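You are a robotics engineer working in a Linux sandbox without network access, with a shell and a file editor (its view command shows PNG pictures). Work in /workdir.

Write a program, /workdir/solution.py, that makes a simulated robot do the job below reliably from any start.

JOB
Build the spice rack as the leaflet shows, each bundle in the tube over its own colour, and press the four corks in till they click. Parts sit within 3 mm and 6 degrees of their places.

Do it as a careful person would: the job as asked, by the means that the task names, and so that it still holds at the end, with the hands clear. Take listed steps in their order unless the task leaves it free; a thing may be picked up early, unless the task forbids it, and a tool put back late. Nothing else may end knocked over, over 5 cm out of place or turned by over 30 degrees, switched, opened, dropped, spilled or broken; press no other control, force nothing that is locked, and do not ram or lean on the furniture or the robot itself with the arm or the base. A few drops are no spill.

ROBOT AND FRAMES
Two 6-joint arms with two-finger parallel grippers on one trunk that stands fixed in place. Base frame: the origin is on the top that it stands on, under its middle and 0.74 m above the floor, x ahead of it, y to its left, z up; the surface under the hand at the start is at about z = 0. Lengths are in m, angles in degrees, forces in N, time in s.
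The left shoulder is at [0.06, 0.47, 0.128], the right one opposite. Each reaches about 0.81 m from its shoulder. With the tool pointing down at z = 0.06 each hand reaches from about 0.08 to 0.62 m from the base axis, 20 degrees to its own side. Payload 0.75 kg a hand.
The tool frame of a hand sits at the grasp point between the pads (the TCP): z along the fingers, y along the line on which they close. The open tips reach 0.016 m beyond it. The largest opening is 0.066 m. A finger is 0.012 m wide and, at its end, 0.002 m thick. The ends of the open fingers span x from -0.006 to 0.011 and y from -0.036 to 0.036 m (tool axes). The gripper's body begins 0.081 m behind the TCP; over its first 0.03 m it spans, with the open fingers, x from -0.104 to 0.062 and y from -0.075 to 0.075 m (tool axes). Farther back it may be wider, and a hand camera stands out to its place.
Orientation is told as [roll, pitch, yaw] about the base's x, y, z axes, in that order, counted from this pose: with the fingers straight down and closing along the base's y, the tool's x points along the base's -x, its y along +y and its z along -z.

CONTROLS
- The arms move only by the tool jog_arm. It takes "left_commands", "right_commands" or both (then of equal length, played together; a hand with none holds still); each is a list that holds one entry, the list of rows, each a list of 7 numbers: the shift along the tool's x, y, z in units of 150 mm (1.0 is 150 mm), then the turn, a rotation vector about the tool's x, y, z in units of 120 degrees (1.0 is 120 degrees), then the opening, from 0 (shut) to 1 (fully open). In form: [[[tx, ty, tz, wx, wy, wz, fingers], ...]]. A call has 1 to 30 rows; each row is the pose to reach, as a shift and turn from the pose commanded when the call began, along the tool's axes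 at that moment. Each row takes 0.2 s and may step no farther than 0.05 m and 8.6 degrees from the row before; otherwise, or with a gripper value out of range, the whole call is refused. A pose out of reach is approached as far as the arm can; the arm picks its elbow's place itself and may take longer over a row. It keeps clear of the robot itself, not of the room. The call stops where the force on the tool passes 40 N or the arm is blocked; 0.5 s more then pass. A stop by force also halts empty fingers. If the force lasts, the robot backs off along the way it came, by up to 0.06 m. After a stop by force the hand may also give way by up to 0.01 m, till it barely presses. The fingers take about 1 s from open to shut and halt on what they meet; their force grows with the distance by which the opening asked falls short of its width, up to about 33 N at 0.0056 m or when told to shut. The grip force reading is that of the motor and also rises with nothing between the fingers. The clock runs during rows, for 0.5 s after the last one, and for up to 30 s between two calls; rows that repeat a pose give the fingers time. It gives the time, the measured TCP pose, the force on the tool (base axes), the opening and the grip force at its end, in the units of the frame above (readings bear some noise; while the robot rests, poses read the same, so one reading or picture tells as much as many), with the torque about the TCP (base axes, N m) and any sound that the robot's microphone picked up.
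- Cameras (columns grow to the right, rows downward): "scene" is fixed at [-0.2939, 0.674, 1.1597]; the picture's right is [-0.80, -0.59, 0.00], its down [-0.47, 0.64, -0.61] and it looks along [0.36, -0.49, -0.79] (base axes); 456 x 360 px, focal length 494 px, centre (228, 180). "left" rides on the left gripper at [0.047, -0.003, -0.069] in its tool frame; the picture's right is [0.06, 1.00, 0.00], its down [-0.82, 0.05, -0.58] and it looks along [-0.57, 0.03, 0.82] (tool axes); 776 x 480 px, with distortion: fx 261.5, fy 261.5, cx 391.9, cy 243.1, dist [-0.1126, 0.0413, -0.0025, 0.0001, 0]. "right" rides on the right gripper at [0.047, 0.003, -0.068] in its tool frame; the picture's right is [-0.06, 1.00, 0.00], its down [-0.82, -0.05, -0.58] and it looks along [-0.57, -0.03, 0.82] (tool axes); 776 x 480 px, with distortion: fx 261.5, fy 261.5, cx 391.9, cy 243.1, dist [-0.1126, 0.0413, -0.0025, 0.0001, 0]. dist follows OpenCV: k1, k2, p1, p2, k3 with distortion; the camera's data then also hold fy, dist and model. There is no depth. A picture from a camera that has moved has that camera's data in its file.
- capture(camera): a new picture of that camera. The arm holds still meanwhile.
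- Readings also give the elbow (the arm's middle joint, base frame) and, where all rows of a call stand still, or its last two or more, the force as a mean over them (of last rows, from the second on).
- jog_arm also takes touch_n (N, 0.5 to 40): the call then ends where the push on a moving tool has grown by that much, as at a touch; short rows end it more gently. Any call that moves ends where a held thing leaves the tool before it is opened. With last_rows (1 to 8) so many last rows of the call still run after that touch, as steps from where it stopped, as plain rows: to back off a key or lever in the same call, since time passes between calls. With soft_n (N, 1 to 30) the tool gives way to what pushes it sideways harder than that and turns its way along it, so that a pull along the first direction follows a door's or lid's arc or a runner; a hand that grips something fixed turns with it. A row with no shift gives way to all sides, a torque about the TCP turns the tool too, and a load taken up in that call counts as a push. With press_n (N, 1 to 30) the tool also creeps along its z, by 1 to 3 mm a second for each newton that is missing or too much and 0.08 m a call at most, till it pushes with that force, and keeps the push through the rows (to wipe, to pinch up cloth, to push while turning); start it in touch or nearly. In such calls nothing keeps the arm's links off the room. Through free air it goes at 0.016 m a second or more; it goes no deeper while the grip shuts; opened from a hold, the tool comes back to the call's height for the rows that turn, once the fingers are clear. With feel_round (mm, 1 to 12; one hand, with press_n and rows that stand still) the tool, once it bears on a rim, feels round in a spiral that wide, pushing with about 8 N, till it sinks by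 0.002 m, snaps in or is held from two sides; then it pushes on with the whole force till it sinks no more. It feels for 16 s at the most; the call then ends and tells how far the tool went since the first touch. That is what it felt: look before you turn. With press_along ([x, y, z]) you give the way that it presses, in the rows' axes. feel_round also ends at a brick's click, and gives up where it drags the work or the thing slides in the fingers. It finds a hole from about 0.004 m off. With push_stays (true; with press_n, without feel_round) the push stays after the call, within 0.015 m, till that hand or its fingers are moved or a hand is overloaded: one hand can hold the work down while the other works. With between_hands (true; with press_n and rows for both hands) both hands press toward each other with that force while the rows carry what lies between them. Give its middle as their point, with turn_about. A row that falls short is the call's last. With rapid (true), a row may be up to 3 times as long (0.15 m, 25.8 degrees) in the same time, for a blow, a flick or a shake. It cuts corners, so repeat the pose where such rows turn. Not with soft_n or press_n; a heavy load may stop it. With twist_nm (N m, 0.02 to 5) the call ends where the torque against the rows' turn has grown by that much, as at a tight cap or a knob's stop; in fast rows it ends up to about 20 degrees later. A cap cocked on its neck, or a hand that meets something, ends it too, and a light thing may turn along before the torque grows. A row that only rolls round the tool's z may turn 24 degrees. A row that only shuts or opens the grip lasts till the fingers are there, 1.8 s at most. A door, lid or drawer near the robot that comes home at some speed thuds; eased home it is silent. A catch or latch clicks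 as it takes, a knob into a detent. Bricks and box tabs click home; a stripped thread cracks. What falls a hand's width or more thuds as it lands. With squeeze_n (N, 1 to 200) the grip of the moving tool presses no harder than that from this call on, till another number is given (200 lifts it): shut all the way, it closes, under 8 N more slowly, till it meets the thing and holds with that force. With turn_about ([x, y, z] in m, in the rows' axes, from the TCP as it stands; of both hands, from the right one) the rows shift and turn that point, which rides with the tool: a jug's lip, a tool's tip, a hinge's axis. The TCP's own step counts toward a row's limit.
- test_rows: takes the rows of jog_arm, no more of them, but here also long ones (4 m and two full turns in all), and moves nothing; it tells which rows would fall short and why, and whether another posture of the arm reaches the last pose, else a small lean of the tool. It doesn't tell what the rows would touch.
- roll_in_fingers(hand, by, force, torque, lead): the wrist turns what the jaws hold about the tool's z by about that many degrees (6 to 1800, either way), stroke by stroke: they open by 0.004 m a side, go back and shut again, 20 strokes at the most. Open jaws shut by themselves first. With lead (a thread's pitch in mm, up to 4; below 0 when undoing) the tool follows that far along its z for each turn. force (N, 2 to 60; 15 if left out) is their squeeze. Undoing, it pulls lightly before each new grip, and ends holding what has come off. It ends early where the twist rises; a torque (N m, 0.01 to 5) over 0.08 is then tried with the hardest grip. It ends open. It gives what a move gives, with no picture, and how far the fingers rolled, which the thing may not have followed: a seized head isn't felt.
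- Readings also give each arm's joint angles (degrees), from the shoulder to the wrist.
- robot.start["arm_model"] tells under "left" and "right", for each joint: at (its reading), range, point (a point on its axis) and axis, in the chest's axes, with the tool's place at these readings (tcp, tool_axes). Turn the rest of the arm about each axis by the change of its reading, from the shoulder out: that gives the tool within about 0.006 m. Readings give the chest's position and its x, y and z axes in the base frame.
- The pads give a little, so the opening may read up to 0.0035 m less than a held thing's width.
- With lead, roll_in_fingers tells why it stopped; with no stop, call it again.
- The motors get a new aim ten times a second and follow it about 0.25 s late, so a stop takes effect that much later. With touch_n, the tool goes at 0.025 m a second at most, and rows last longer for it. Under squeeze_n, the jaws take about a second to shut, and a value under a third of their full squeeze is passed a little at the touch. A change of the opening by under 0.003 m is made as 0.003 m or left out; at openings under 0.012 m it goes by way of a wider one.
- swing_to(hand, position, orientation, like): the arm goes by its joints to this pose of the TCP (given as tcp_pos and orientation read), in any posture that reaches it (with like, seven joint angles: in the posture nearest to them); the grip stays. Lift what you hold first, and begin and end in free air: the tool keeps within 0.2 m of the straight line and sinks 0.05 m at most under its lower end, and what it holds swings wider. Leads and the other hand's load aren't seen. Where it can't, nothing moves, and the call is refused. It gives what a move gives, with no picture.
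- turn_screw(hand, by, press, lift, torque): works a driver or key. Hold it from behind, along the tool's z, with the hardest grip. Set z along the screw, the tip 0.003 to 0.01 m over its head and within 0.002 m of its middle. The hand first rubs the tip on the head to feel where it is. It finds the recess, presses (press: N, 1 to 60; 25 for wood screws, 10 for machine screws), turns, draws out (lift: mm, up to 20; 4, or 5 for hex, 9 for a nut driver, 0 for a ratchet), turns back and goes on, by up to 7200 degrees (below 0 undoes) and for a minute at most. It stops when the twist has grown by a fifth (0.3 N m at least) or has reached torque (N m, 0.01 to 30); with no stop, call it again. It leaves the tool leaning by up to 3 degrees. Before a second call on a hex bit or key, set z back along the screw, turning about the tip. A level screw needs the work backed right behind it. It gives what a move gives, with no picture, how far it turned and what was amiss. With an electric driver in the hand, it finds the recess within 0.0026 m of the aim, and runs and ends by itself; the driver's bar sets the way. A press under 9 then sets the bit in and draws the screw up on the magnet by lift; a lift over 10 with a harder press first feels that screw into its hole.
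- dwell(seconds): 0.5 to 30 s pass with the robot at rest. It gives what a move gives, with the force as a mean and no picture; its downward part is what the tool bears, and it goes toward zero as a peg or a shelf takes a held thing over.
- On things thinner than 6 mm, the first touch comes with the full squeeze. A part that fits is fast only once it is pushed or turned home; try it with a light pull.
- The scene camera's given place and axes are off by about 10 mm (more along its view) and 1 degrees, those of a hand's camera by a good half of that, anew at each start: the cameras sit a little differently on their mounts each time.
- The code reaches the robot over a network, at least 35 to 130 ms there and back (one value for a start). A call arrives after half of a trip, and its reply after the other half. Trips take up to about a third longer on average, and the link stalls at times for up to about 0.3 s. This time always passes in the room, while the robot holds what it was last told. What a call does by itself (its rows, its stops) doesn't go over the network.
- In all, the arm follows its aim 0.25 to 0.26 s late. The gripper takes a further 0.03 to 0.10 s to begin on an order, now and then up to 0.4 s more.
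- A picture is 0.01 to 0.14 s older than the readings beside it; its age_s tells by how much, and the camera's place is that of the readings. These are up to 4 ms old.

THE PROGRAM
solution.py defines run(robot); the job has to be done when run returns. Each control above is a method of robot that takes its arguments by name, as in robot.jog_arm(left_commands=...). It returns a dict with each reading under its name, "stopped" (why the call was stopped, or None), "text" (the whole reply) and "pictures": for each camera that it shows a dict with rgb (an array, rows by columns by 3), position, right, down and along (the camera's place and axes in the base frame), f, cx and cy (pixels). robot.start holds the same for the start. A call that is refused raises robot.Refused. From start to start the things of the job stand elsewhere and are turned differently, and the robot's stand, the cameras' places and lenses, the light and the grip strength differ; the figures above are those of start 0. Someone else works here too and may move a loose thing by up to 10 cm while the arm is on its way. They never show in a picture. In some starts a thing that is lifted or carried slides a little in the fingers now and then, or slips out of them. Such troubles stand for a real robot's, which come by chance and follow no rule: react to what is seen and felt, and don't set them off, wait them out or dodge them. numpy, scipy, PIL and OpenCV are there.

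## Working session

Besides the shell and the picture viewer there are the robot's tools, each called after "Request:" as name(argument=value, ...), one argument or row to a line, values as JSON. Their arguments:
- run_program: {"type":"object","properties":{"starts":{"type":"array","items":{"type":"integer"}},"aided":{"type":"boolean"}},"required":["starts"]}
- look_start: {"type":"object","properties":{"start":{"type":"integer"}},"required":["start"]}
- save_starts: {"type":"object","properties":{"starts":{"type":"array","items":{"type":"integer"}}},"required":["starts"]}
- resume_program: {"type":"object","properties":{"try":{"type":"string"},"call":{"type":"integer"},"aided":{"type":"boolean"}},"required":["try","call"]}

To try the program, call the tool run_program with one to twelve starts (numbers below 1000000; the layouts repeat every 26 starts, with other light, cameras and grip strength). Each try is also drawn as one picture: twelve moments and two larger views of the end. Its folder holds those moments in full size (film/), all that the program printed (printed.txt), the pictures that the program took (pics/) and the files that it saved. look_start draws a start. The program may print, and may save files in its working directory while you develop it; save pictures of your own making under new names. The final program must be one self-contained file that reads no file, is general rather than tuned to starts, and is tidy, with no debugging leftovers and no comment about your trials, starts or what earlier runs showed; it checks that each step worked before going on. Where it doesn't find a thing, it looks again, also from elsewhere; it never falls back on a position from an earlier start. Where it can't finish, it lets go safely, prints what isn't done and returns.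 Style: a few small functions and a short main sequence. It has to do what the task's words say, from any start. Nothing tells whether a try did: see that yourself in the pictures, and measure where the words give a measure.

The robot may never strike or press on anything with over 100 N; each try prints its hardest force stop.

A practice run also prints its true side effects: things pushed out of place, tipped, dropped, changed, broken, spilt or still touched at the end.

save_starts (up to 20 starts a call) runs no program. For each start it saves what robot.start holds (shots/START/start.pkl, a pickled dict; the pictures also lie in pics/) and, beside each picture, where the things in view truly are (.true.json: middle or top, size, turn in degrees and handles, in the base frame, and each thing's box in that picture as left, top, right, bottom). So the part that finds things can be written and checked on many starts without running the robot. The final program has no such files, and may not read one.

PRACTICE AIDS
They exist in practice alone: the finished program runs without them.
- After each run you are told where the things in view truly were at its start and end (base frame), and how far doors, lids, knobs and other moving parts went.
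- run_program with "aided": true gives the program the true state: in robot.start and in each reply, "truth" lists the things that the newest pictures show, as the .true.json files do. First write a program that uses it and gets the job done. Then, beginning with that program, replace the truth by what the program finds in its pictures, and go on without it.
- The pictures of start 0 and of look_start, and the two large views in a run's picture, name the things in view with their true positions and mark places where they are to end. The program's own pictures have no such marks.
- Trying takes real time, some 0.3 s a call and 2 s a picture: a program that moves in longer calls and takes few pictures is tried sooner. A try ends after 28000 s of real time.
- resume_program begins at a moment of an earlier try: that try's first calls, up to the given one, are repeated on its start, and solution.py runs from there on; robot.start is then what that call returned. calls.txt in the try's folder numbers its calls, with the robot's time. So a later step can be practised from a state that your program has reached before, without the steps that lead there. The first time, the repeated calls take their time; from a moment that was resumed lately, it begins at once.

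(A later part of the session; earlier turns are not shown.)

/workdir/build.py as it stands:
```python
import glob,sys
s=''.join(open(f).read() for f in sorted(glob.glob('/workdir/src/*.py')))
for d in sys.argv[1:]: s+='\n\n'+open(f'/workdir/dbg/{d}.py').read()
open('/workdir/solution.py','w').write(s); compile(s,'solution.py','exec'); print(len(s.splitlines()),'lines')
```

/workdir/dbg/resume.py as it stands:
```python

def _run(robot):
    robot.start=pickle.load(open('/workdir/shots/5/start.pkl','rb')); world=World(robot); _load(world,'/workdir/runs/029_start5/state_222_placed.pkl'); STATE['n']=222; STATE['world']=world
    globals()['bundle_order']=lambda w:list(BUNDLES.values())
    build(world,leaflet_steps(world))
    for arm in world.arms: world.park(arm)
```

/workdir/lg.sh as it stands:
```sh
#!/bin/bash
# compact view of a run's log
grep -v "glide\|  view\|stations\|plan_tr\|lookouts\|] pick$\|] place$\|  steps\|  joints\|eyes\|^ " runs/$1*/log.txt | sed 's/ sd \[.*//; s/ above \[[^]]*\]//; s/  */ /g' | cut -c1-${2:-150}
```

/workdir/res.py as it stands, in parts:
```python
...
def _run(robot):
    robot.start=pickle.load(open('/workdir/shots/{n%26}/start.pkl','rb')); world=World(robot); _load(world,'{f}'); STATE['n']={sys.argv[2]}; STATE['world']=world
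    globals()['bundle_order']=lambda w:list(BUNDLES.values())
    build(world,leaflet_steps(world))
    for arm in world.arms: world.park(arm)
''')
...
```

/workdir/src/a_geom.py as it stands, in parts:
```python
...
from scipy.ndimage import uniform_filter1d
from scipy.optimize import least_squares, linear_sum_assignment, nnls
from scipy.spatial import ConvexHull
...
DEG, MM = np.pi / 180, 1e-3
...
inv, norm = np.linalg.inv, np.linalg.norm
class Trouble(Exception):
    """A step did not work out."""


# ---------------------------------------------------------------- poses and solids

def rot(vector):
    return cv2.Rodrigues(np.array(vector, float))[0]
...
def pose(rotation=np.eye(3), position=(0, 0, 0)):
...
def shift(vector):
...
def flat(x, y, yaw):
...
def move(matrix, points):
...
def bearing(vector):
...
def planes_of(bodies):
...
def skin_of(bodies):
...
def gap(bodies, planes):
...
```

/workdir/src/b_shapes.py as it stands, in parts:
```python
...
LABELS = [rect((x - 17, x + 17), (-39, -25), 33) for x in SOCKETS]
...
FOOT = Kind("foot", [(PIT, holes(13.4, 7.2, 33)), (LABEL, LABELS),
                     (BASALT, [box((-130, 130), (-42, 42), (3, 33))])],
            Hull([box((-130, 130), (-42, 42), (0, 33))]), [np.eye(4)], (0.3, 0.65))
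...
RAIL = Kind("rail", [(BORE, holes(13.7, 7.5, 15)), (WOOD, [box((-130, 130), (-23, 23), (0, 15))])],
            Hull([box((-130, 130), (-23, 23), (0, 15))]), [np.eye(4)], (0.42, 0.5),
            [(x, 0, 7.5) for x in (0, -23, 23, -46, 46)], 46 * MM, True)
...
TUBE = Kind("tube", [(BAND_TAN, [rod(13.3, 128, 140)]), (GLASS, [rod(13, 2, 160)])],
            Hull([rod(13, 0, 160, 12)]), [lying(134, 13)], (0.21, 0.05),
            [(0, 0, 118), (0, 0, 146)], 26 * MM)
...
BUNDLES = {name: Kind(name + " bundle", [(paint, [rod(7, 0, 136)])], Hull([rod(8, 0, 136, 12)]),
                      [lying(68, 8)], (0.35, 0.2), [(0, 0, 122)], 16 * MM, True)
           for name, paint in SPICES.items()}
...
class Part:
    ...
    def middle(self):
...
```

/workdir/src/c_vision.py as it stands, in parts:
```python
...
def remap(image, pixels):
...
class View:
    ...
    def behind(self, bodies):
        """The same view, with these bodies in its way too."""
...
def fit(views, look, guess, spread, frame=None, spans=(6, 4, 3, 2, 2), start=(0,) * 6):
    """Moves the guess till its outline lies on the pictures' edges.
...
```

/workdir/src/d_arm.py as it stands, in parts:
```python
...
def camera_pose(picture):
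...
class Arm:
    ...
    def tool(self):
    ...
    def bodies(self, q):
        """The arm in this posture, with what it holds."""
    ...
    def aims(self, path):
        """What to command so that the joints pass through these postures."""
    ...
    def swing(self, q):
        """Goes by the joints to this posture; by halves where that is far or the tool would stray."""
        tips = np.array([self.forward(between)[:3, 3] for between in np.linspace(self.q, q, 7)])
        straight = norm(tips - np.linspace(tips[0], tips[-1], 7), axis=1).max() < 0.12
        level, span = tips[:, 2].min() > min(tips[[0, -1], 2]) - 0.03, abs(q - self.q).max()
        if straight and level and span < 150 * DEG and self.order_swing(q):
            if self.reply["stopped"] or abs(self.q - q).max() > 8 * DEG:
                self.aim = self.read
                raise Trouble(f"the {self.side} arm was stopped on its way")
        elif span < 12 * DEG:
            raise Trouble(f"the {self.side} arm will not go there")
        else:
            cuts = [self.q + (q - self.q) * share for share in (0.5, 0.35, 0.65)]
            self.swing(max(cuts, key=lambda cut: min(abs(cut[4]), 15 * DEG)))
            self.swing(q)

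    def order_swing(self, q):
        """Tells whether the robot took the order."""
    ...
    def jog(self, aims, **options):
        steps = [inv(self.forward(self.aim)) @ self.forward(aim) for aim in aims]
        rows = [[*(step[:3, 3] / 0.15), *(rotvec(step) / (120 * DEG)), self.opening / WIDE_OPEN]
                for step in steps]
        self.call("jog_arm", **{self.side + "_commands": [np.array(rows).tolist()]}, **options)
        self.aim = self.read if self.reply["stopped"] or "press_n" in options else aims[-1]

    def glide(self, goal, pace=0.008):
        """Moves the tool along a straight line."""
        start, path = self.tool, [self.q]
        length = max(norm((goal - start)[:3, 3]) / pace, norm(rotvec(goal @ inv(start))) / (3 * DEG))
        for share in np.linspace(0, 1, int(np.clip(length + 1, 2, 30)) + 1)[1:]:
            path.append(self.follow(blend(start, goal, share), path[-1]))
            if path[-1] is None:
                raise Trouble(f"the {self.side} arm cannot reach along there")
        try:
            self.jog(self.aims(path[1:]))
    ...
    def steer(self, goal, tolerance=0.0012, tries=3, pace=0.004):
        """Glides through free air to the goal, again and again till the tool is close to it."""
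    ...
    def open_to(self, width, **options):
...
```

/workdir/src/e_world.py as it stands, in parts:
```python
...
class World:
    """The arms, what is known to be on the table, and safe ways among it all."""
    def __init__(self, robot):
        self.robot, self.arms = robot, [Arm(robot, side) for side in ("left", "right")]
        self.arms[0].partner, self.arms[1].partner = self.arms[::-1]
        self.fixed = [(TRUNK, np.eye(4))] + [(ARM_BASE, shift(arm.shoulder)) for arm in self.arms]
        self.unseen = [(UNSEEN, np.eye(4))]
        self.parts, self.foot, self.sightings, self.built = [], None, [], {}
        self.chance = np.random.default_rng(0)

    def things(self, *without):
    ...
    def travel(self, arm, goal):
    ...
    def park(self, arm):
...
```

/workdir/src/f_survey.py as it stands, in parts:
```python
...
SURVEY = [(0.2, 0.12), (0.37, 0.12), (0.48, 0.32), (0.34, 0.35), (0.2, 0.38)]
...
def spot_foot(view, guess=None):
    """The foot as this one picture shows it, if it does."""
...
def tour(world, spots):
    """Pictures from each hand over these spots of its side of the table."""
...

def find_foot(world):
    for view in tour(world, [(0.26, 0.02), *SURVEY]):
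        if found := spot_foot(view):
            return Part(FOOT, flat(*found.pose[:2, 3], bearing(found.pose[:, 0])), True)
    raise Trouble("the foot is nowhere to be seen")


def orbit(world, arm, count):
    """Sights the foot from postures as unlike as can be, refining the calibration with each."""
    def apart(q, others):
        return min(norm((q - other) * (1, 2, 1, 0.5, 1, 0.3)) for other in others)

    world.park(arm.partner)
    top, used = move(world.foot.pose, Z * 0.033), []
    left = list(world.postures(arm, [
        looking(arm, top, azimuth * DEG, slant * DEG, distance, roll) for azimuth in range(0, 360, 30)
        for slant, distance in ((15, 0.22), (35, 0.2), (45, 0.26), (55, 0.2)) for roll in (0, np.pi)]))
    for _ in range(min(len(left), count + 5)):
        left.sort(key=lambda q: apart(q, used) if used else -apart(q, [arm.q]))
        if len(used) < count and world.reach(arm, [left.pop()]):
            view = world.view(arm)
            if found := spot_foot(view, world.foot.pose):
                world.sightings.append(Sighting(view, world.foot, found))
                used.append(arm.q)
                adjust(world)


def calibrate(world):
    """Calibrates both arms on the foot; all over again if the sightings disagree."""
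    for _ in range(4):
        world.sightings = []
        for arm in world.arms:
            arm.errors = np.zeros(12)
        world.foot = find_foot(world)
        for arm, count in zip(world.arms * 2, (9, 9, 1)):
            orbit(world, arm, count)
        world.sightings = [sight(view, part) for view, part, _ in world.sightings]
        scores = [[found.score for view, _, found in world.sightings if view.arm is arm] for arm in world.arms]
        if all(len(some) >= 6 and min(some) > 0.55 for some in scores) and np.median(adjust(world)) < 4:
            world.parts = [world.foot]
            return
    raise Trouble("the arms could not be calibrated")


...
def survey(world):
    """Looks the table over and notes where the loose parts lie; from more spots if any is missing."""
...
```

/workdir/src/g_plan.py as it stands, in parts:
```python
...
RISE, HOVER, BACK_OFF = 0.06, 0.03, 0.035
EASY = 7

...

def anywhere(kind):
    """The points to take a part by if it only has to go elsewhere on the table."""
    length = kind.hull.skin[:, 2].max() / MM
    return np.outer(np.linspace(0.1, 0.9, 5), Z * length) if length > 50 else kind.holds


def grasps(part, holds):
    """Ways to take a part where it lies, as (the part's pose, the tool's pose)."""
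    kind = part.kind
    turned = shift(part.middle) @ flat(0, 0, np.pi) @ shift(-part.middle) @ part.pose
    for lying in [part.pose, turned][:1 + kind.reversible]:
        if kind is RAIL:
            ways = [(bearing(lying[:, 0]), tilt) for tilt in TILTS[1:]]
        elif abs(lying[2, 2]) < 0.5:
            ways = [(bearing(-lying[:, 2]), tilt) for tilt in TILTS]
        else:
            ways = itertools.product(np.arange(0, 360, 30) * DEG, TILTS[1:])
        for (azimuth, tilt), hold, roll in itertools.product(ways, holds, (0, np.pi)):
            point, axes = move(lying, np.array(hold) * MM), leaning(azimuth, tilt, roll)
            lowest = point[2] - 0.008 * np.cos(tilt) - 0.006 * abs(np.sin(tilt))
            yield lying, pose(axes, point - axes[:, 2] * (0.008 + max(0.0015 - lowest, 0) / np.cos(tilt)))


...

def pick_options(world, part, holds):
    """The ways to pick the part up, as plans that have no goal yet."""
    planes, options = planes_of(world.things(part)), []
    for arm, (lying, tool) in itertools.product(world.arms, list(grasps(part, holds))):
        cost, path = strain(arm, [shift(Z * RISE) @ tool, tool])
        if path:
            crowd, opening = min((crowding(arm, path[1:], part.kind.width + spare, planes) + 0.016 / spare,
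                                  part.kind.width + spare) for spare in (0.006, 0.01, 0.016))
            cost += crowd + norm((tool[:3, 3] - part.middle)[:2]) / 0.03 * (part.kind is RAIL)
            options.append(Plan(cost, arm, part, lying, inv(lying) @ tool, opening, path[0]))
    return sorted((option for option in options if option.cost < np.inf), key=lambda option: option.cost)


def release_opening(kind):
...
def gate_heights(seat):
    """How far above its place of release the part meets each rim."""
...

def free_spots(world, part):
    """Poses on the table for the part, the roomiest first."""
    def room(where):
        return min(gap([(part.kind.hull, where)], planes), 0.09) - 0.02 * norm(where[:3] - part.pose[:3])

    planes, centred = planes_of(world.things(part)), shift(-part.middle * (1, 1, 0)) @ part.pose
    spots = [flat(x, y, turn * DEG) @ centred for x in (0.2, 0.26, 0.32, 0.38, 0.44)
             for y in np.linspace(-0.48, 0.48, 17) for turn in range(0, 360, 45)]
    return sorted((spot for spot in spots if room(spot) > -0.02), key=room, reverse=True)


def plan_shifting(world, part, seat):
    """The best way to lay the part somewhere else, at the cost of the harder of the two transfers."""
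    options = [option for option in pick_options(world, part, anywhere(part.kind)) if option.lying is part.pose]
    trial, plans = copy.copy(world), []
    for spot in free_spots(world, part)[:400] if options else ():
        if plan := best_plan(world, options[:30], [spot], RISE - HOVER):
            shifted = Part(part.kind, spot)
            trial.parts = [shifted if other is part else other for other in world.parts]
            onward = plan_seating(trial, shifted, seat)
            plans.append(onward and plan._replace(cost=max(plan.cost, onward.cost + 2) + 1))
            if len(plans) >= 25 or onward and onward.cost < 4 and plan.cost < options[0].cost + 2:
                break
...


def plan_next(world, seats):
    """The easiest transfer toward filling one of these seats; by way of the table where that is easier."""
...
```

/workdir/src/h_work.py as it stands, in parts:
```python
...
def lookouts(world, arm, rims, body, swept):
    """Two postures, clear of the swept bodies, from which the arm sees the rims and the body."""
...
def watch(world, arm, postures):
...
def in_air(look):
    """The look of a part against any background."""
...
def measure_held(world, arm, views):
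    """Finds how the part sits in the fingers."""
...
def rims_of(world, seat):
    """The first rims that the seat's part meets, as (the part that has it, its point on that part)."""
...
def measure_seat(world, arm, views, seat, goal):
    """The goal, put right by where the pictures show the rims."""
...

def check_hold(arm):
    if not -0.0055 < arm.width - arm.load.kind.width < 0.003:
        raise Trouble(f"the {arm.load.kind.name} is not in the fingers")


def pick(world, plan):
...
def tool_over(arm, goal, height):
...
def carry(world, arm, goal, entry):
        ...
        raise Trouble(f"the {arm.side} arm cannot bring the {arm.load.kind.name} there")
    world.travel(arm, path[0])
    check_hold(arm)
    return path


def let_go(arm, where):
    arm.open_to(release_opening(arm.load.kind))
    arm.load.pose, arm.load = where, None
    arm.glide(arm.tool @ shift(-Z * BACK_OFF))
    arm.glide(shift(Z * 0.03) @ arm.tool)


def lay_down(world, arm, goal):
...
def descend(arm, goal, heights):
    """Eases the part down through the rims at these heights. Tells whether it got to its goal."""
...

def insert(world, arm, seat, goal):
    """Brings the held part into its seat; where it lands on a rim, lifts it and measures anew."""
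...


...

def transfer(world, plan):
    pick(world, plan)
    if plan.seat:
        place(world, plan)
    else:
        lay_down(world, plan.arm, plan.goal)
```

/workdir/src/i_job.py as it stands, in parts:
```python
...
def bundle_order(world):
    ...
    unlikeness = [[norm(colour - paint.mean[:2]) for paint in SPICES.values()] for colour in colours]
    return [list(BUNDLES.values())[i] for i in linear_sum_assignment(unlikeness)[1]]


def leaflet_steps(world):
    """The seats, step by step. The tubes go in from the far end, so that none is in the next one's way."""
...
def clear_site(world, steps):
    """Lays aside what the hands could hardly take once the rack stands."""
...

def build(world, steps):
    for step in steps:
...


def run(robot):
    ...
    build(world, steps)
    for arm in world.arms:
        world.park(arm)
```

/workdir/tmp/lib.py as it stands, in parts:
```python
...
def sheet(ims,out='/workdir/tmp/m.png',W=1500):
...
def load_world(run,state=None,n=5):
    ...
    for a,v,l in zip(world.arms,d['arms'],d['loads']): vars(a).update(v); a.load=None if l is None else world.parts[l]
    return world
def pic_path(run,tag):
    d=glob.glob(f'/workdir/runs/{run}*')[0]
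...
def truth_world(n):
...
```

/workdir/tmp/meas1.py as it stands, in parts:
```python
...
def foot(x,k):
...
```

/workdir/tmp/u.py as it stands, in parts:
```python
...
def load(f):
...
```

```bash
cd /workdir; ./lg.sh 033 | grep -v " foot [01]\.[789]\| foot 1.00"; grep glide runs/033_start5/log.txt | tail -6
```

```text
[222|1] plan tube -69 right cost 4.4 open 36 from [ 399.3 -278.8 13. ] toolz [ 8.3 4.9 -2.6] toolx [2.2 1.3 9.7] grip [ -7.7 0. 120.1]
[227|9] fit#1 tube 0.61 d [-0.3 -0.8 0. ] [-0. -0. -0.1] 
[234|22] REFUSED swing_to it found no way there; nothing moved
[234|22] REFUSED swing_to it found no way there; nothing moved
[235|24] REFUSED swing_to it found no way there; nothing moved
[244|38] fit#4 tube 0.52 d [6.1 3.9 1.6] [ 2.2 -3.3 0.1] 51 51 49 52 50 51 16 24 12
[244|38] fit#5 rail 0.82 d [-0.6 -0.9 0.8] [ 0.1 -1.1 -0.4] 
[247|52] PECK tube 95 True [ 0.8 -0. -5.1]
[253|67] LOWER True [ 1.2 -0.3 29.1]
[255|82] PECK tube 20 True [-1.7 -1.2 -5.1]
[257|87] LOWER True [ 0.4 -0.2 0.6]
[260|92] fit#8 tube 0.44 d [ 1.6 -0.2 0.1] [-0.3 -0.5 0.1] 43 44 42 43 42 43 39 43 29
[266|100] fit#11 tube 0.49 d [-0.8 0.8 -0. ] [0.8 0.9 0. ] 
[266|101] plan tube -23 right cost 6.9 open 32 from [ 219.4 -280.8 12.8] toolz [8.6 5.1 0. ] toolx [ 0. 0. -10.] grip [ -8. -0. 146.]
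[273|110] fit#12 tube 0.77 d [0.1 0.1 0.2] [ 0. -0. -0.9] 
[280|121] REFUSED swing_to it found no way there; nothing moved
[280|121] REFUSED swing_to it found no way there; nothing moved
[289|137] fit#13 foot 0.69 d [-0.1 -0.2 -0.1] [-0. 0. 0.1] 
[289|137] fit#15 tube 0.63 d [-0.8 0.5 -0.1] [ 0.9 -1. -0. ] 63 63 63 38 63 43 63 42 62
[289|137] fit#16 rail 0.74 d [-0.7 -0.6 0.6] [-0.1 -1.5 -0.4] 
[291|149] PECK tube 95 True [-0.4 -1.5 -7.6]
[296|162] LOWER True [-0.7 -1.5 27.1]
[298|175] PECK tube 20 True [-0.3 -0.1 -5.9]
[300|180] LOWER True [1. 1. 0.8]
[303|186] fit#19 tube 0.41 d [-0.5 -1.9 -0.4] [-1.1 1.2 0. ] 38 41 40 40 39 38 40 40 31
[309|193] fit#20 foot 0.67 d [ 0. -0.2 -0.2] [-0. -0. 0.1] 
[309|193] fit#22 tube 0.56 d [0.2 0.3 0.3] [-0.1 0. 0. ] 
[309|194] plan tube TABLE [ 384. -537.] right cost 4.5 open 42 from [ 217.5 -241.7 12.8] toolz [ 0. -0. -10.] toolx [7. 7.1 0. ] grip [-8. 0. 80.]
[316|202] fit#23 tube 0.97 d [1.6 1.2 0.5] [-0. -0. 0.] 
[328|220] plan tube 23 right cost 1.5 open 42 from [ 440. -480. 12.8] toolz [-6.2 6. -5. ] toolx [-3.6 3.5 8.7] grip [ -6.9 0. 150. ]
[331|223] fit#24 tube 0.51 d [-1. 2.2 0.1] [ 0. -0. -0.3] 
[344|244] fit#27 tube 0.72 d [-6.4 3.9 0.8] [1.6 1.8 0.4] 70 71 72 71 71 70 69 71 28
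[344|245] fit#28 rail 0.74 d [0.3 0.4 0.7] [ 0. 1.6 -0.2] 
[346|258] PECK tube 95 True [-0.8 -1. -5. ]
[351|272] LOWER True [ 0.3 -0.8 27.4]
[353|287] PECK tube 20 True [-1. 0.9 -6.4]
[354|289] LOWER True [-1.8 -0.2 1.2]
[357|294] fit#31 tube 0.54 d [-2.1 0.2 -0.8] [ 0.1 1.1 -0.1] 54 53 51 54 52 41 48 35 52
[363|301] fit#34 tube 0.53 d [-1.1 -0.6 0.7] [ 0.3 -0.3 -0. ] 
[363|302] plan tube TABLE [ 386. -539.] right cost 4.4 open 42 from [ 204.6 -193.6 13.2] toolz [ 0. 0. -10.] toolx [ 6.8 7.4 -0. ] grip [-8. 0. 16.]
[369|309] fit#35 tube 0.97 d [1. 2.1 0.3] [-0. 0. 0.1] 
[375|315] jog_arm {} (right hand): the held thing left the tool; the commanded pose is now the []
[375|315] TROUBLE the tube is not in the fingers
[375|315] Traceback (most recent call last):
<run_path>.Trouble: the tube is not in the fingers

[359|297]   glide r z181.0 err [-2.3  0.7 -0.7] [ 0.1 -0.1 -0. ]  lead [-0.3 -2.2 -1.3  0.   0.6  0.4] w34.1 
[360|299]   glide r z210.3 err [-0.4  0.1 -0.2] [0.  0.1 0.1]  lead [ 0.  -2.5 -0.7  0.4  0.1  0.1] w34.1 
[371|311]   glide r z51.5 err [ 0.5 -1.6 -0.2] [-0.1 -0.   0.1]  lead [-0.   0.2 -0.1 -0.  -0.2  0.3] w41.8 
[372|311]   glide r z51.5 err [ 0.   0.5 -0.1] [ 0.  -0.1  0.2]  lead [ 0.1  0.1 -0.7  0.3  0.1  0.2] w41.8 
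[373|312]   glide r z21.5 err [-0.1 -0.7 -0.5] [ 0.1  0.2 -0.2]  lead [ 0.1  0.1 -0.1 -0.2 -0.   0.2] w41.8 
[375|315]   glide r z81.5 err [ -0.5   0.4 -10.2] [-0.1 -0.1 -0.2] tip [ -0.5   0.4 -10.3] z 64.2 lead [0. 0. 0. 0. 0. 0.] w0.0 stopped in row 7 (right hand): the held thing left the tool; the commanded pose is now the measured one
```

```bash
cd /workdir/tmp; cat > a.py <<'E'
from lib import *
ims=[]
for n in range(26):
    p=pickle.load(open(f'/workdir/shots/{n}/start.pkl','rb'))['pictures']['scene']
    C=camera_pose(p); xs=np.arange(.9,-.3,-.006); ys=np.arange(.8,-.9,-.006)
    P=np.stack(np.meshgrid(xs,ys,[0.],indexing='ij'),-1)[:,:,0]
    L=(P-C[:3,3])@C[:3,:3]; uv=L[...,:2]/L[...,2:]*p['f']+[p['cx'],p['cy']]
    im=cv2.remap(p['rgb'],uv[...,0].astype(np.float32),uv[...,1].astype(np.float32),cv2.INTER_LINEAR)
    im=np.clip(im*1.4,0,255).astype(np.uint8)
    cv2.rectangle(im,(int((.8-.56)/.006),int((.9-.52)/.006)),(int((.8+.56)/.006),int((.9-.12)/.006)),(255,255,0),1)
    if n%2==0 and n<24: ims.append(im)
sheet(ims,W=1160)
E
python a.py
```

```text
(no output)
```

View /workdir/tmp/m.png

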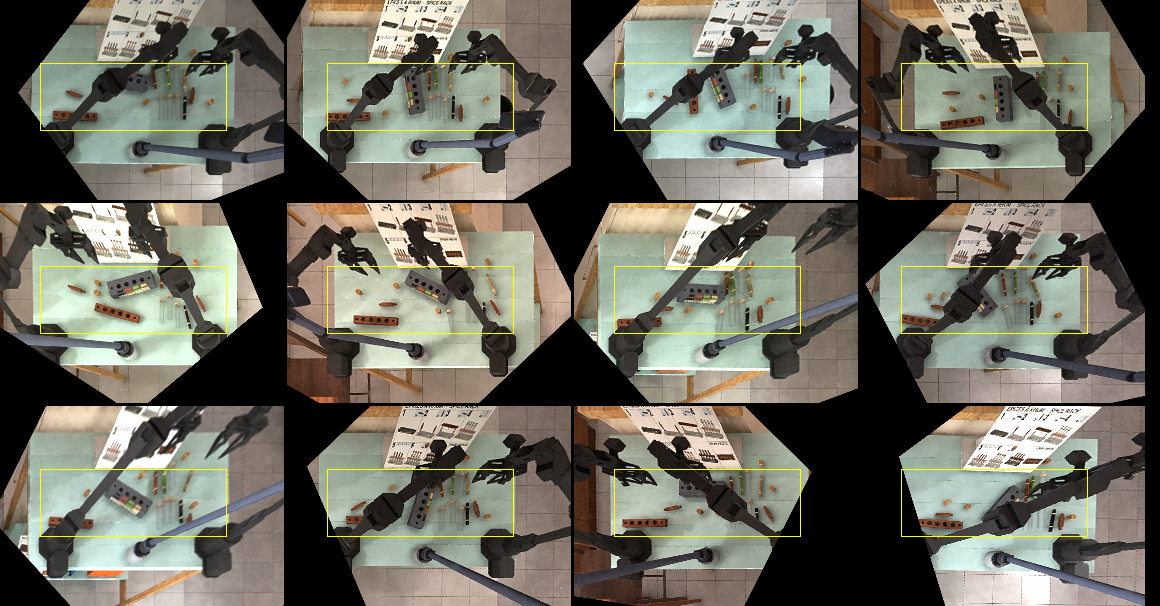

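```bash
cd /workdir; cat > tmp/ed.py <<'E'
def sub(f,a,b,n=1):
    f='/workdir/'+f; s=open(f).read(); assert a in s,(f,a); assert n==0 or s.count(a)==n,(f,a,s.count(a)); open(f,'w').write(s.replace(a,b))
def between(f,a,b,new):
    f='/workdir/'+f; s=open(f).read(); i=s.index(a); j=s.index(b,i) if b else len(s); open(f,'w').write(s[:i]+new+s[j:])
E
cd tmp; python - <<'E'
from ed import *
sub('src/a_geom.py','''    """A step did not work out."""
''','''    """A step did not work out."""


class Lost(Trouble):
    """The part is not in the fingers any more."""
''')
sub('src/a_geom.py','linear_sum_assignment, nnls','linear_sum_assignment')
sub('src/d_arm.py','''        if straight and level and span < 150 * DEG and self.order_swing(q):
            if self.reply["stopped"] or abs(self.q - q).max() > 8 * DEG:
                self.aim = self.read
''','''        if straight and level and span < 150 * DEG and self.order_swing(q):
            if self.reply["stopped"] or abs(self.q - q).max() > 8 * DEG:
                self.aim = self.read
                self.check_hold()
''')
sub('src/d_arm.py','''else aims[-1]
''','''else aims[-1]
        self.check_hold()

    @property
    def holding(self):
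        return bool(self.load) and -0.0055 < self.width - self.load.kind.width < 0.003

    def check_hold(self):
        if self.load and not self.holding:
            raise Lost(f"the {self.load.kind.name} is not in the fingers")
''')
between('src/h_work.py','def check_hold','def pick','')
sub('src/h_work.py','''    check_hold(arm)
    arm.glide(shift(Z * RISE) @ grasp)
    check_hold(arm)
''','''    if not arm.holding:
        let_go(arm, part.pose)
        raise Trouble(f"the {part.kind.name} could not be gripped")
    arm.glide(shift(Z * RISE) @ grasp)
''')
sub('src/h_work.py','''    world.travel(arm, path[0])
    check_hold(arm)
''','''    world.travel(arm, path[0])
''')
sub('src/h_work.py','''    arm.open_to(release_opening(arm.load.kind))
    arm.load.pose, arm.load = where, None
''','''    part, arm.load = arm.load, None
    part.pose = where
    arm.open_to(release_opening(part.kind))
''')
between('src/h_work.py','def insert(','def transfer(','''def insert(world, arm, seat, goal, spots):
    """Brings the held part into its seat; where it lands on a rim, lifts it and measures anew."""
    heights = gate_heights(seat)
    for _ in range(8):
        views = watch(world, arm.partner, spots)
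        measure_held(world, arm, views)
        goal = measure_seat(world, arm, views, seat, goal)
        if descend(arm, goal, heights):
            measure_held(world, arm, watch(world, arm.partner, spots))
            if abs((arm.held - goal)[2, 3]) < 0.003:
                return goal
        arm.glide(shift(Z * (heights[0] + 0.008 - (arm.held - goal)[2, 3])) @ arm.tool, 0.004)
        arm.steer(tool_over(arm, goal, heights[0] + 0.014), 0.002)
    raise Trouble(f"the {seat.kind.name} does not go in")


def confirm(world, part, seat, views):
    """Notes the part as built in, if the pictures show it in its seat."""
    glass = [guide for guide, _ in rims_of(world, seat) if guide.kind is TUBE]
    views = [view.behind(world.things(part, *glass)) for view in views]
    found = fit(views, in_air(part.kind.look), part.pose, (2, 2, 2, 2, 2, 1), shift(part.middle))
    if found.score < part.kind.sure[1]:
        raise Trouble(f"the {part.kind.name} is not in its seat")
    part.home, world.built[seat.kind, seat.x] = True, part


def place(world, plan):
    arm, part, seat, goal = plan.arm, plan.part, plan.seat, plan.goal
    entry = gate_heights(seat)[0]
    swept = [body for q in carry(world, arm, goal, entry) for body in arm.bodies(q)]
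    arm.steer(tool_over(arm, goal, entry + 0.014), 0.002)
    rims = [move(guide.pose, point) for guide, point in rims_of(world, seat)]
    spots = lookouts(world, arm.partner, rims, (seat.kind.hull, arm.held), swept)
    with contextlib.suppress(Lost):
        goal = insert(world, arm, seat, goal, spots)
    let_go(arm, shift(Z * (seat.home - seat.release) * MM) @ goal)
    confirm(world, part, seat, watch(world, arm.partner, spots))


''')
between('src/h_work.py','def transfer(',None,'''def transfer(world, plan):
    pick(world, plan)
    if plan.seat:
        place(world, plan)
    else:
        lay_down(world, plan.arm, plan.goal)


def free_hands(world):
    """Lays what a hand still holds back where it was taken, and parks both hands."""
    for arm in sorted(world.arms, key=lambda arm: arm.holding):
        with contextlib.suppress(Trouble):
            if arm.holding:
                lay_down(world, arm, arm.load.pose)
        if not arm.holding:
            arm.load = None
            world.park(arm)
''')
between('src/g_plan.py','def anywhere','def grasps','''def anywhere(kind):
    """The points to take a part by if it only has to go elsewhere on the table."""
    length = kind.hull.skin[:, 2].max() / MM
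    return np.outer(np.linspace(0.14, 0.86, 5), Z * length) if length > 50 else kind.holds


''')
sub('src/g_plan.py','''            cost += crowd + norm((tool[:3, 3] - part.middle)[:2]) / 0.03 * (part.kind is RAIL)
''','''            cost += crowd + norm((tool[:3, 3] - part.middle)[:2]) / 0.04 + world.chance.random() * world.setbacks
''')
between('src/g_plan.py','def free_spots','def plan_shifting','''def free_spots(world, part):
    """Poses for the part on the strip of the table where the kit was laid out, the roomiest first."""
    def room(where):
        across = skin_of([(part.kind.hull, where)])[:, 1]
        if across.min() < world.strip[0] or across.max() > world.strip[1]:
            return -1
        return min(gap([(part.kind.hull, where)], planes), 0.09) - 0.02 * norm(where[:3] - part.pose[:3])

    planes, centred = planes_of(world.things(part)), shift(-part.middle * (1, 1, 0)) @ part.pose
    spots = [flat(x, y, turn * DEG) @ centred for x in (0.2, 0.26, 0.32, 0.38, 0.44)
             for y in np.linspace(-0.48, 0.48, 25) for turn in range(0, 360, 45)]
    return sorted((spot for spot in spots if room(spot) > -0.02), key=room, reverse=True)


''')
sub('src/g_plan.py','EASY = 7','EASY = 8.5')
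sub('src/g_plan.py','onward.cost < 4 and','onward.cost < 5 and')
sub('src/e_world.py','''        self.chance = np.random.default_rng(0)''','''        self.strip, self.setbacks, self.chance = None, 0, np.random.default_rng(0)''')
sub('src/f_survey.py','''    for arm in world.arms:
        if colours :=''','''    if world.strip is None:
        across = skin_of([part.body for part in world.parts])[:, 1]
        world.strip = across.min() - 0.04, across.max() + 0.04
    for arm in world.arms:
        if colours :=''')
between('src/f_survey.py','def find_foot','def orbit','''def find_foot(world, guess=None):
    for view in tour(world, [(0.26, 0.02), *SURVEY]):
        if found := spot_foot(view.behind([part.body for part in world.built.values()]), guess):
            return flat(*found.pose[:2, 3], bearing(found.pose[:, 0]))
    raise Trouble("the foot is nowhere to be seen")


def follow_foot(world):
    """Looks whether the foot was moved; what stands on it has then gone with it."""
    change = find_foot(world, world.foot.pose) @ inv(world.foot.pose)
    if norm(move(change, LABELS[0]) - LABELS[0]) > 0:
        for part in (world.foot, *world.built.values()):
            part.pose = change @ part.pose


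''')
sub('src/f_survey.py','''    change = find_foot(world, world.foot.pose) @ inv(world.foot.pose)
    if norm(move(change, LABELS[0]) - LABELS[0]) > 0:
''','''    change, skin = find_foot(world, world.foot.pose) @ inv(world.foot.pose), skin_of([world.foot.body])
    if norm(move(change, skin) - skin, axis=1).max() > 0.004:
''')
sub('src/f_survey.py','world.foot = find_foot(world)','world.foot = Part(FOOT, find_foot(world), True)')
between('src/i_job.py','def build(',None,'''def unfilled(world, seats):
    return [seat for seat in seats if (seat.kind, seat.x) not in world.built]


def build(world, steps):
    for step in steps:
        while seats := unfilled(world, step):
            transfer(world, plan_next(world, seats))


def work(world, steps):
    """Builds the rack. After a setback it frees the hands, looks everything over again and goes on."""
    while True:
        try:
            clear_site(world, steps)
            return build(world, steps)
        except Trouble as trouble:
            print(f"Setback: {trouble}.")
            world.setbacks += 1
            if world.setbacks > 12:
                raise
        free_hands(world)
        follow_foot(world)
        survey(world)


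def run(robot):
    world = World(robot)
    try:
        calibrate(world)
        survey(world)
        work(world, leaflet_steps(world))
    except Trouble as trouble:
        print(f"Not done: {trouble}.")
    free_hands(world)
''')
sub('res.py','''    build(world,leaflet_steps(world))
    for arm in world.arms: world.park(arm)''','''    across=skin_of([p.body for p in world.parts])[:,1]; world.strip=across.min()-.04,across.max()+.04
    work(world,leaflet_steps(world))
    free_hands(world)''')
sub('tmp/lib.py','''True))
    return w''','''True))
    across=skin_of([p.body for p in w.parts])[:,1]; w.strip=across.min()-.04,across.max()+.04
    return w''')
open('/workdir/tmp/seq.py','w').write('''from lib import *
import lib
lib.bundle_order=lambda w:list(BUNDLES.values())
def tr(w,p):
    p.part.pose=p.goal
    if len(out)>30: raise Trouble('loop')
    if p.seat:
        out.append(f"{p.part.kind.name[0]}{p.arm.side[0]}{p.cost:.0f}"); w.built[p.seat.kind,p.seat.x]=p.part; p.part.home=True; p.part.pose=shift(Z*(p.seat.home-p.seat.release)*MM)@p.goal
    else: out.append(f"({p.part.kind.name[0]}{p.arm.side[0]}{p.cost:.0f}>{p.part.middle[0]*100:.0f},{p.part.middle[1]*100:.0f})")
lib.transfer=tr
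for n in map(int,sys.argv[1:]):
    w=truth_world(n); t0=time.time(); out=[]; steps=leaflet_steps(w)
    try: clear_site(w,steps); build(w,steps)
    except Trouble as e: out.append(str(e))
    print(n,*out,f'{time.time()-t0:.0f}s',flush=True)
''')
E
cd ..; ./lg.sh 033 >/dev/null; python res.py 033 363; (cd tmp; ./par.sh seq.py)
```

```text
1526 lines
/workdir/runs/033_start5/state_363_placed.pkl
==> o1.txt <==
0 pl2 pr2 rl1 tr7 tr4 tr4 tr5 vr3 lr4 cr6 (vr7>20,8) vl4 cl2 cr3 cl3 (cr7>32,-20) cl4 56s
1 pl2 pr2 rl1 tr5 tr4 (tr6>26,-40) tr3 (tr6>26,-40) tr3 vr3 vr3 cr5 lr7 cl2 cl2 cr2 cr2 45s
2 (cr6>44,-36) pl2 pr2 rl2 tr4 tr5 tr3 (tl6>26,32) tl3 cr3 lr3 vr3 vr3 cl2 cr3 cl3 cr3 53s
3 pl1 pr4 rl1 tr7 tr3 (tr6>20,-20) tr3 (tr6>20,-24) tr3 vr3 vr3 lr4 (cr6>32,-28) cr3 cr2 cl2 cr3 cr3 51s
4 pr2 pl2 rl5 tr3 tr4 tr3 tr4 vr3 vr4 cr5 lr4 cr2 cr2 cl3 cr3 52s
5 pl2 pr2 rl1 tr5 tr7 (tr6>44,-40) tr3 (tr6>26,-28) tr3 vr3 vr4 (cr6>26,-32) cr3 (lr6>26,-28) lr3 cr2 cr2 cr3 (cl8>32,24) cl2 56s
6 pr1 pl2 rl2 tr3 tr4 tr6 (tr6>20,-24) tr3 vr3 vr4 cr5 lr4 cr2 cr2 cl3 cl3 61s
7 pl2 pr2 rl2 tr3 tr4 tr3 (tr6>20,-16) tr3 vr3 cr3 lr3 vr4 cl2 cl2 cr2 cr3 64s
8 pl2 pr2 rr1 tr4 tr4 tr3 tr3 vr3 vr3 lr4 cr6 cr2 cl3 cl3 cr3 30s
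9 pl1 pr2 rl3 tr7 tr7 tr7 tr6 vr3 vr4 lr8 (cr6>32,-20) cr3 cr2 cl3 cl3 cr3 34s
10 pr1 pl2 rl4 tr3 tr4 tr5 tr6 vr3 vr3 lr5 cr6 cr2 cl2 cr3 cl3 38s

==> o2.txt <==
13 pl1 pr2 rl1 tr5 tr7 (tr5>44,-44) tr2 (tr6>44,-44) tr3 vr3 vr4 lr6 (cr6>32,-24) cr3 cl2 cr2 cr2 cl4 49s
14 pl1 pr4 rl2 tr7 tr7 tr3 (tr6>44,-40) tr3 lr3 vr4 cr5 (vr10>26,-12) vl7 cl2 cl2 cr3 (cr7>38,-12) cl4 77s
15 pr2 pl2 rl2 tr3 tr4 tr6 tr3 vr3 cr4 lr4 vr4 cr2 cr2 cl3 cl3 44s
16 pl1 pr2 rl1 tr6 tr7 tr4 tr3 vr3 vr3 lr3 cr5 cl2 cr2 cr3 cr3 50s
17 pl2 pr2 rl1 tr3 tr6 tr3 tr8 vr3 lr3 vr4 cr4 cr2 cl2 cl3 cr3 53s
18 pl1 pr2 rl1 tr3 tr4 tr4 tr6 vr3 lr3 cr4 vr4 cl2 cr2 cl3 cr3 46s
19 pl2 pr2 rl1 tr4 tr5 tr8 (tr6>20,-20) tr3 vr3 vr3 lr5 (cr6>32,-20) cr3 cl2 cr2 cr3 cl3 44s
20 pl1 pr2 rl1 tr3 tr4 tr4 tr3 vr3 cr3 vr4 lr4 cl2 cl2 cr3 cr3 41s
21 (tl5>20,-4) pl2 pr2 rl1 tr3 tr5 tr6 tr3 cr3 lr3 vr4 vr4 cl2 cr3 cr3 cr6 29s
22 pl2 pr3 rl1 tr4 tr5 tr7 tr3 vr3 vr3 lr4 cr5 cr2 cl2 cl2 cr3 58s
23 pl2 pr2 rl1 tr4 tr3 tr5 tr6 vr3 vr3 cr3 lr3 cl2 cl2 cr3 cr3 50s
```

```bash
cd /workdir; pgrep -f seq.py; python res.py 033 363
```

```text
1526 lines
/workdir/runs/033_start5/state_363_placed.pkl
```

Request:
resume_program(
  try="033_start5",
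  call=363,
  aided=true,
)

```text
start 5: the program ran to its end; ended at 1973 s after 1011 calls; force stops 0; side effects: none; picture: runs/034_start5/film.png
truly, at the start (base frame, m): basalt foot middle [0.298, -0.024, 0.017], turned -90.0 degrees; rack post middle [0.222, 0.263, 0.011], turned 19.0 degrees; rack post middle [0.231, -0.408, 0.011], turned -127.0 degrees; rack rail middle [0.328, 0.302, 0.008], turned 78.0 degrees; spice tube middle [0.215, -0.28, 0.013], turned 90.0 degrees; spice tube middle [0.215, -0.24, 0.013], turned 90.0 degrees; spice tube middle [0.2, -0.191, 0.013], turned 92.0 degrees; spice tube middle [0.395, -0.28, 0.013], turned 90.0 degrees; vanilla bundle middle [0.194, -0.326, 0.008], turned 82.0 degrees; cinnamon bundle middle [0.378, -0.2, 0.008], turned 91.0 degrees; lemongrass bundle middle [0.385, -0.236, 0.008], turned 88.0 degrees; vetiver bundle middle [0.384, -0.334, 0.008], turned 85.0 degrees; tube cork middle [0.32, -0.427, 0.013], turned 164.0 degrees; tube cork middle [0.49, -0.339, 0.013], turned 28.0 degrees; tube cork middle [0.404, 0.051, 0.013], turned 105.0 degrees; tube cork middle [0.213, 0.012, 0.013], turned -54.0 degrees
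truly, at the end (base frame, m): basalt foot middle [0.298, -0.024, 0.017], turned -90.0 degrees; rack post middle [0.297, 0.086, 0.063], turned 28.0 degrees; rack post middle [0.299, -0.134, 0.063], turned -1.0 degrees; rack rail middle [0.298, -0.024, 0.101], turned -89.0 degrees; spice tube middle [0.298, -0.001, 0.093], turned 130.0 degrees; spice tube middle [0.177, -0.033, 0.013], turned -6.0 degrees; spice tube middle [0.299, -0.093, 0.093], turned 16.0 degrees; spice tube middle [0.298, 0.045, 0.093], turned 127.0 degrees; vanilla bundle middle [0.299, 0.045, 0.085], turned -149.0 degrees; cinnamon bundle middle [0.298, 0.0, 0.085], turned 81.0 degrees; lemongrass bundle middle [0.296, -0.042, 0.081], turned 107.0 degrees; vetiver bundle middle [0.299, -0.093, 0.085], turned 30.0 degrees; tube cork middle [0.297, -0.001, 0.175], turned -142.0 degrees; tube cork middle [0.299, -0.093, 0.175], turned 29.0 degrees; tube cork middle [0.298, 0.045, 0.175], turned 147.0 degrees; tube cork middle [0.086, -0.079, 0.013], turned 77.0 degrees
Setback: the tube could not be gripped.
Setback: the tube is no longer where it stood.
Setback: the tube is no longer where it stood.
Setback: the tube is no longer where it stood.
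Setback: the tube is no longer where it stood.
Setback: no cork can be taken.
Setback: the cork is no longer where it lay.
Setback: the cork is no longer where it lay.
Setback: no cork can be taken.
Setback: the cork is no longer where it lay.
Setback: no cork can be taken.
Setback: no cork can be taken.
Setback: no cork can be taken.
    raise Trouble(f"no {seats[0].kind.name} can be taken")
<run_path>.Trouble: no cork can be taken
```

```bash
cd /workdir; ./lg.sh 034 | grep -v " foot [01]\.[789]\| foot 1.00\|REFUSED" | head -90 | cut -c1-170
```

```text
[363|308] plan tube TABLE [ 141. -146.] right cost 5.9 open 42 from [ 204.6 -193.6 13.2] toolz [ 2.5 -2.3 -9.4] toolx [ 6.9 -6.4 3.4] grip [-7.5 0. 77
[369|317] fit#1 tube 0.06 d [-1.7 -2.5 -0. ] [-0. 0. -0.9] 
[377|324] TROUBLE the tube could not be gripped
[380|328] survey
[421|389] foot301,-24 leaf595,-29 rail301,-24 post301,85 post303,-134 tube302,-47 tube300,44 tube300,-2 cork407,51 cork493,-338 cork324,-427 cork90,-8
[421|390] plan tube 69 right cost 6.6 open 42 from [ 205.7 -248.2 13. ] toolz [8.6 5.1 0. ] toolx [-0. -0. 10.] grip [ -8. -0. 146.]
[424|399] fit#4 tube 0.70 d [ 0. -0.7 -0. ] [ 0. -0. 0.3] 
[442|424] fit#6 foot 0.13 d [ 0.3 0.1 -0.1] [ 0.1 -0.1 0.1] 
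[442|425] fit#7 tube 0.51 d [11.1 6.9 1. ] [ 3.1 -4.5 -0. ] 50 50 50 50 50 51 11 18 10
[442|425] fit#8 rail 0.68 d [-0.3 -0.5 0.6] [ 0. -0.4 0.1] 
[444|438] PECK tube 95 True [ 0.1 -0.8 -6.3]
[449|449] LOWER True [ 0.3 -0.3 26.8]
[451|462] PECK tube 20 True [-0.3 -0.8 -6.2]
[452|465] LOWER True [-0.4 -1.1 1.1]
[455|470] fit#9 foot 0.13 d [ 0.2 0.1 -0.1] [ 0. -0.1 0. ] 
[455|470] fit#11 tube 0.48 d [ 5.1 2.8 -0.2] [ 0.7 -1.7 0. ] 46 47 46 48 46 48 40 44 38
[461|477] fit#13 foot 0.13 d [ 0.2 0.1 -0.1] [ 0.1 -0.1 0. ] 
[461|477] fit#14 tube 0.47 d [ 0.3 -0.4 -0.2] [0.5 0.1 0. ] 
[461|478] plan vanilla bundle -69 right cost 3.7 open 32 from [ 198.6 -327.2 7.9] toolz [-4.4 7.4 -5. ] toolx [-2.6 4.3 8.7] grip [-10. -0. 127.8]
[468|487] fit#15 vanilla bundle 0.57 d [-0.5 1. 0. ] [-0. -0. -0.3] 
[486|512] fit#18 vanilla bundle 0.57 d [-1.2 -0.5 2.3] [-0.2 -0.9 0.4] 56 56 56 57 56 57 48 35 31
[486|512] fit#19 tube 0.40 d [0.4 0.8 0.8] [ 0.1 -0.3 0. ] 
[489|520] PECK vanilla bundle 103 False [-1.1 -1.2 -1.8]
[494|526] fit#22 vanilla bundle 0.64 d [ 0. -1. -0.6] [-0.3 0. 0.1] 63 63 64 63 63 48 63 40 32
[494|526] fit#23 tube 0.40 d [0.4 0.7 0.7] [ 0.1 -0.3 0. ] 
[496|533] PECK vanilla bundle 103 False [-1.1 -2.4 0.4]
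[501|539] fit#26 vanilla bundle 0.58 d [-0.5 0. 0.3] [-0. 0. 0.1] 57 58 58 57 58 46 58 41 31
[501|539] fit#27 tube 0.37 d [0.4 0.9 1. ] [ 0.2 -0.1 -0. ] 
[503|546] PECK vanilla bundle 103 True [-2.2 -0.7 -3.1]
[511|556] LOWER True [ 0.2 -0.9 1.6]
[514|561] fit#30 vanilla bundle 0.55 d [ 3.1 -3.1 1.9] [-2. -0.9 -0.3] 35 53 55 39 49 39 35 25 33
[520|567] fit#33 vanilla bundle 0.31 d [0.2 0.2 0.1] [-0.1 0.2 0. ] 
[520|567] plan vetiver bundle 69 right cost 3.7 open 32 from [ 388.2 -334.3 7.7] toolz [-6.9 6.7 -2.6] toolx [-1.9 1.8 9.7] grip [-10.4 -0. 124.8]
[525|574] fit#34 vetiver bundle 0.50 d [-0. 1.1 -0. ] [0. 0. 0.1] 
[538|598] fit#35 foot 0.23 d [-0. 0. -0.] [ 0. -0. -0.] 
[538|599] fit#36 foot 0.00 d [0. 0. 0.] [0. 0. 0.] 
[538|599] fit#37 vetiver bundle 0.65 d [-0.2 -0.5 0.4] [ 0.9 -0.2 0.4] 60 65 57 46 60 46 45 42 32
[538|599] fit#38 tube 0.49 d [0.4 0.1 1. ] [-0.1 -0. -0. ] 
[540|610] PECK vetiver bundle 103 True [ 0.6 0.1 -6. ]
[548|626] LOWER True [ 0.6 -0.1 1.7]
[551|630] fit#39 foot 0.00 d [0. 0. 0.] [0. 0. 0.] 
[551|630] fit#40 foot 0.27 d [ 0. -0. 0.] [-0. 0. 0.] 
[551|630] fit#41 vetiver bundle 0.86 d [ 7.2 -4.6 -1.7] [-2.6 -3. -0.1] 86
[557|641] fit#42 foot 0.23 d [ 0. -0. 0.] [-0. -0. -0.] 
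[557|641] fit#43 foot 0.00 d [0. 0. 0.] [0. 0. 0.] 
[557|641] fit#44 vetiver bundle 0.45 d [ 0.8 -1.4 -2.3] [ 1.4 -1.1 0. ] 
[557|642] plan lemongrass bundle 23 right cost 8.3 open 32 from [ 389.7 -236.3 7.5] toolz [9. 2.6 3.4] toolx [-3.3 -0.9 9.4] grip [-10.7 -0. 118.1]
[564|652] fit#45 lemongrass bundle 0.31 d [-1. 0.3 -0. ] [ 0. -0. -0.4] 
[577|678] fit#47 foot 0.40 d [ 0.3 0.1 -0.1] [ 0.1 -0.1 0.1] 
[577|679] fit#48 lemongrass bundle 0.52 d [-1.1 -1.1 -0.2] [-0.1 0.4 -0.1] 50 47 52 44 52 37 32 38 30
[577|679] fit#49 tube 0.14 d [-2.6 1.2 -0.3] [0.1 0.2 0. ] 
[579|689] PECK lemongrass bundle 103 True [-1.7 0.6 -5.3]
[587|703] LOWER True [-0.5 1.4 -0.5]
[590|707] fit#50 foot 0.37 d [ 0.1 0.1 -0.1] [ 0. -0. 0.] 
[590|707] fit#52 lemongrass bundle 0.83 d [ 1.7 -1. -0.7] [ 0.1 -0.9 -0.2] 83
[596|716] fit#54 foot 0.37 d [ 0.3 0.1 -0.1] [ 0. -0.1 0.1] 
[596|716] fit#55 lemongrass bundle 0.62 d [ 0.5 0.2 -3.4] [-1.1 -0.5 0. ] 
[596|717] plan cinnamon bundle TABLE [ 328. -278.] right cost 6.4 open 32 from [ 382. -199.4 7.8] toolz [ 0. 0. -10.] toolx [-10. -0.3 0. ] grip [-9.3
[602|727] fit#56 cinnamon bundle 0.65 d [-0.1 -0.5 0. ] [-0. 0. -0.1] 
[613|746] plan cinnamon bundle -23 right cost 3.3 open 32 from [ 260. -280. 7.8] toolz [ 8.3 2.4 -5. ] toolx [-4.8 -1.4 -8.7] grip [-10.2 -0. 127.9]
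[616|749] fit#57 cinnamon bundle 0.41 d [-0.1 -1.5 -0. ] [ 0. -0. -0.7] 
[629|773] fit#59 foot 0.23 d [ 0. -0. 0.] [-0. 0. 0.] 
[629|774] fit#60 cinnamon bundle 0.76 d [-0.4 -1.5 0.4] [-0.4 -0.2 -0. ] 71 72 71 76
[629|774] fit#61 tube 0.43 d [ 0.2 -0.8 0.3] [ 0.2 0.3 -0. ] 
[631|784] PECK cinnamon bundle 103 True [-0. -0.9 -7.6]
[639|799] LOWER True [-1.3 -0.6 -3.4]
[642|803] fit#62 foot 0.23 d [ 0. -0. 0.] [-0. -0. -0.] 
[642|803] fit#64 cinnamon bundle 0.49 d [-19.6 -7.3 0.8] [-2.8 8.5 -0.1] 17 37 27 43 40 49 43 45 32
[647|818] fit#66 foot 0.27 d [-0. 0.1 -0.1] [ 0.1 -0. -0. ] 
[647|818] fit#67 cinnamon bundle 0.80 d [19.2 7.8 2.4] [ 2.6 -8.1 0.2] 40 33 70 29 80
[647|818] fit#68 tube 0.41 d [ 0.7 -0.2 0.2] [ 0.3 0.3 -0. ] 
[649|829] PECK cinnamon bundle 103 True [-0.3 -0.8 -7.1]
[657|849] LOWER True [-0.6 0.3 -2.3]
[660|853] fit#69 foot 0.27 d [ 0. -0. 0.] [-0. -0. -0.] 
[660|853] fit#71 cinnamon bundle 0.76 d [-8.6 -2.9 1.8] [-0.8 4.6 -0.2] 67 63 43 76
[666|861] fit#73 foot 0.27 d [-0. 0.1 -0.1] [ 0. -0. -0.] 
[666|861] fit#74 cinnamon bundle 0.51 d [ 0.4 0.8 -2.1] [-1. 0.2 -0. ] 
[666|888] plan cork 23 right cost 2.3 open 45 from [ 323.9 -427.3 14.1] toolz [ -0. 0. -10.] toolx [-5.4 -8.4 -0. ] grip [-0. -0. 29.]
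[672|912] fit#75 cork 0.99 d [ 0.2 0.3 -0.1] [0. 0. 0.] 
[685|934] fit#77 foot 0.69 d [ 0.2 -0. 0.1] [ 0. -0.1 0.1] 
[685|934] fit#78 cork 0.99 d [-1.7 -0.7 -0.2] [0.6 0.1 0. ] 99
[685|934] fit#79 tube 0.04 d [ 0.4 -0.5 -0.1] [-0. -0. 0.] 
[685|934] TROUBLE the tube is no longer where it stood
[696|953] survey
[737|1008] foot301,-24 leaf595,-29 rail301,-24 post301,85 post303,-134 tube302,-47 tube300,44 tube300,-2 vani299,45 cinn301,-1 lemo300,-45 veti302,-93
[737|1026] plan cork 23 right cost 2.3 open 45 from [ 323.4 -425.5 14.1] toolz [ -0. -0. -10.] toolx [-5.4 -8.4 0. ] grip [ 0. 0. 29.]
[740|1043] fit#82 cork 1.00 d [ 0.1 -0.3 -0.1] [-0. 0. 0.] 
[752|1066] fit#85 cork 0.94 d [-1.7 -0.9 -0.4] [0.6 0.3 0. ] 94
[752|1066] fit#86 tube 0.03 d [ 2.9 -2.5 0.1] [-0.2 -0.2 0. ] 
[752|1066] TROUBLE the tube is no longer where it stood
```

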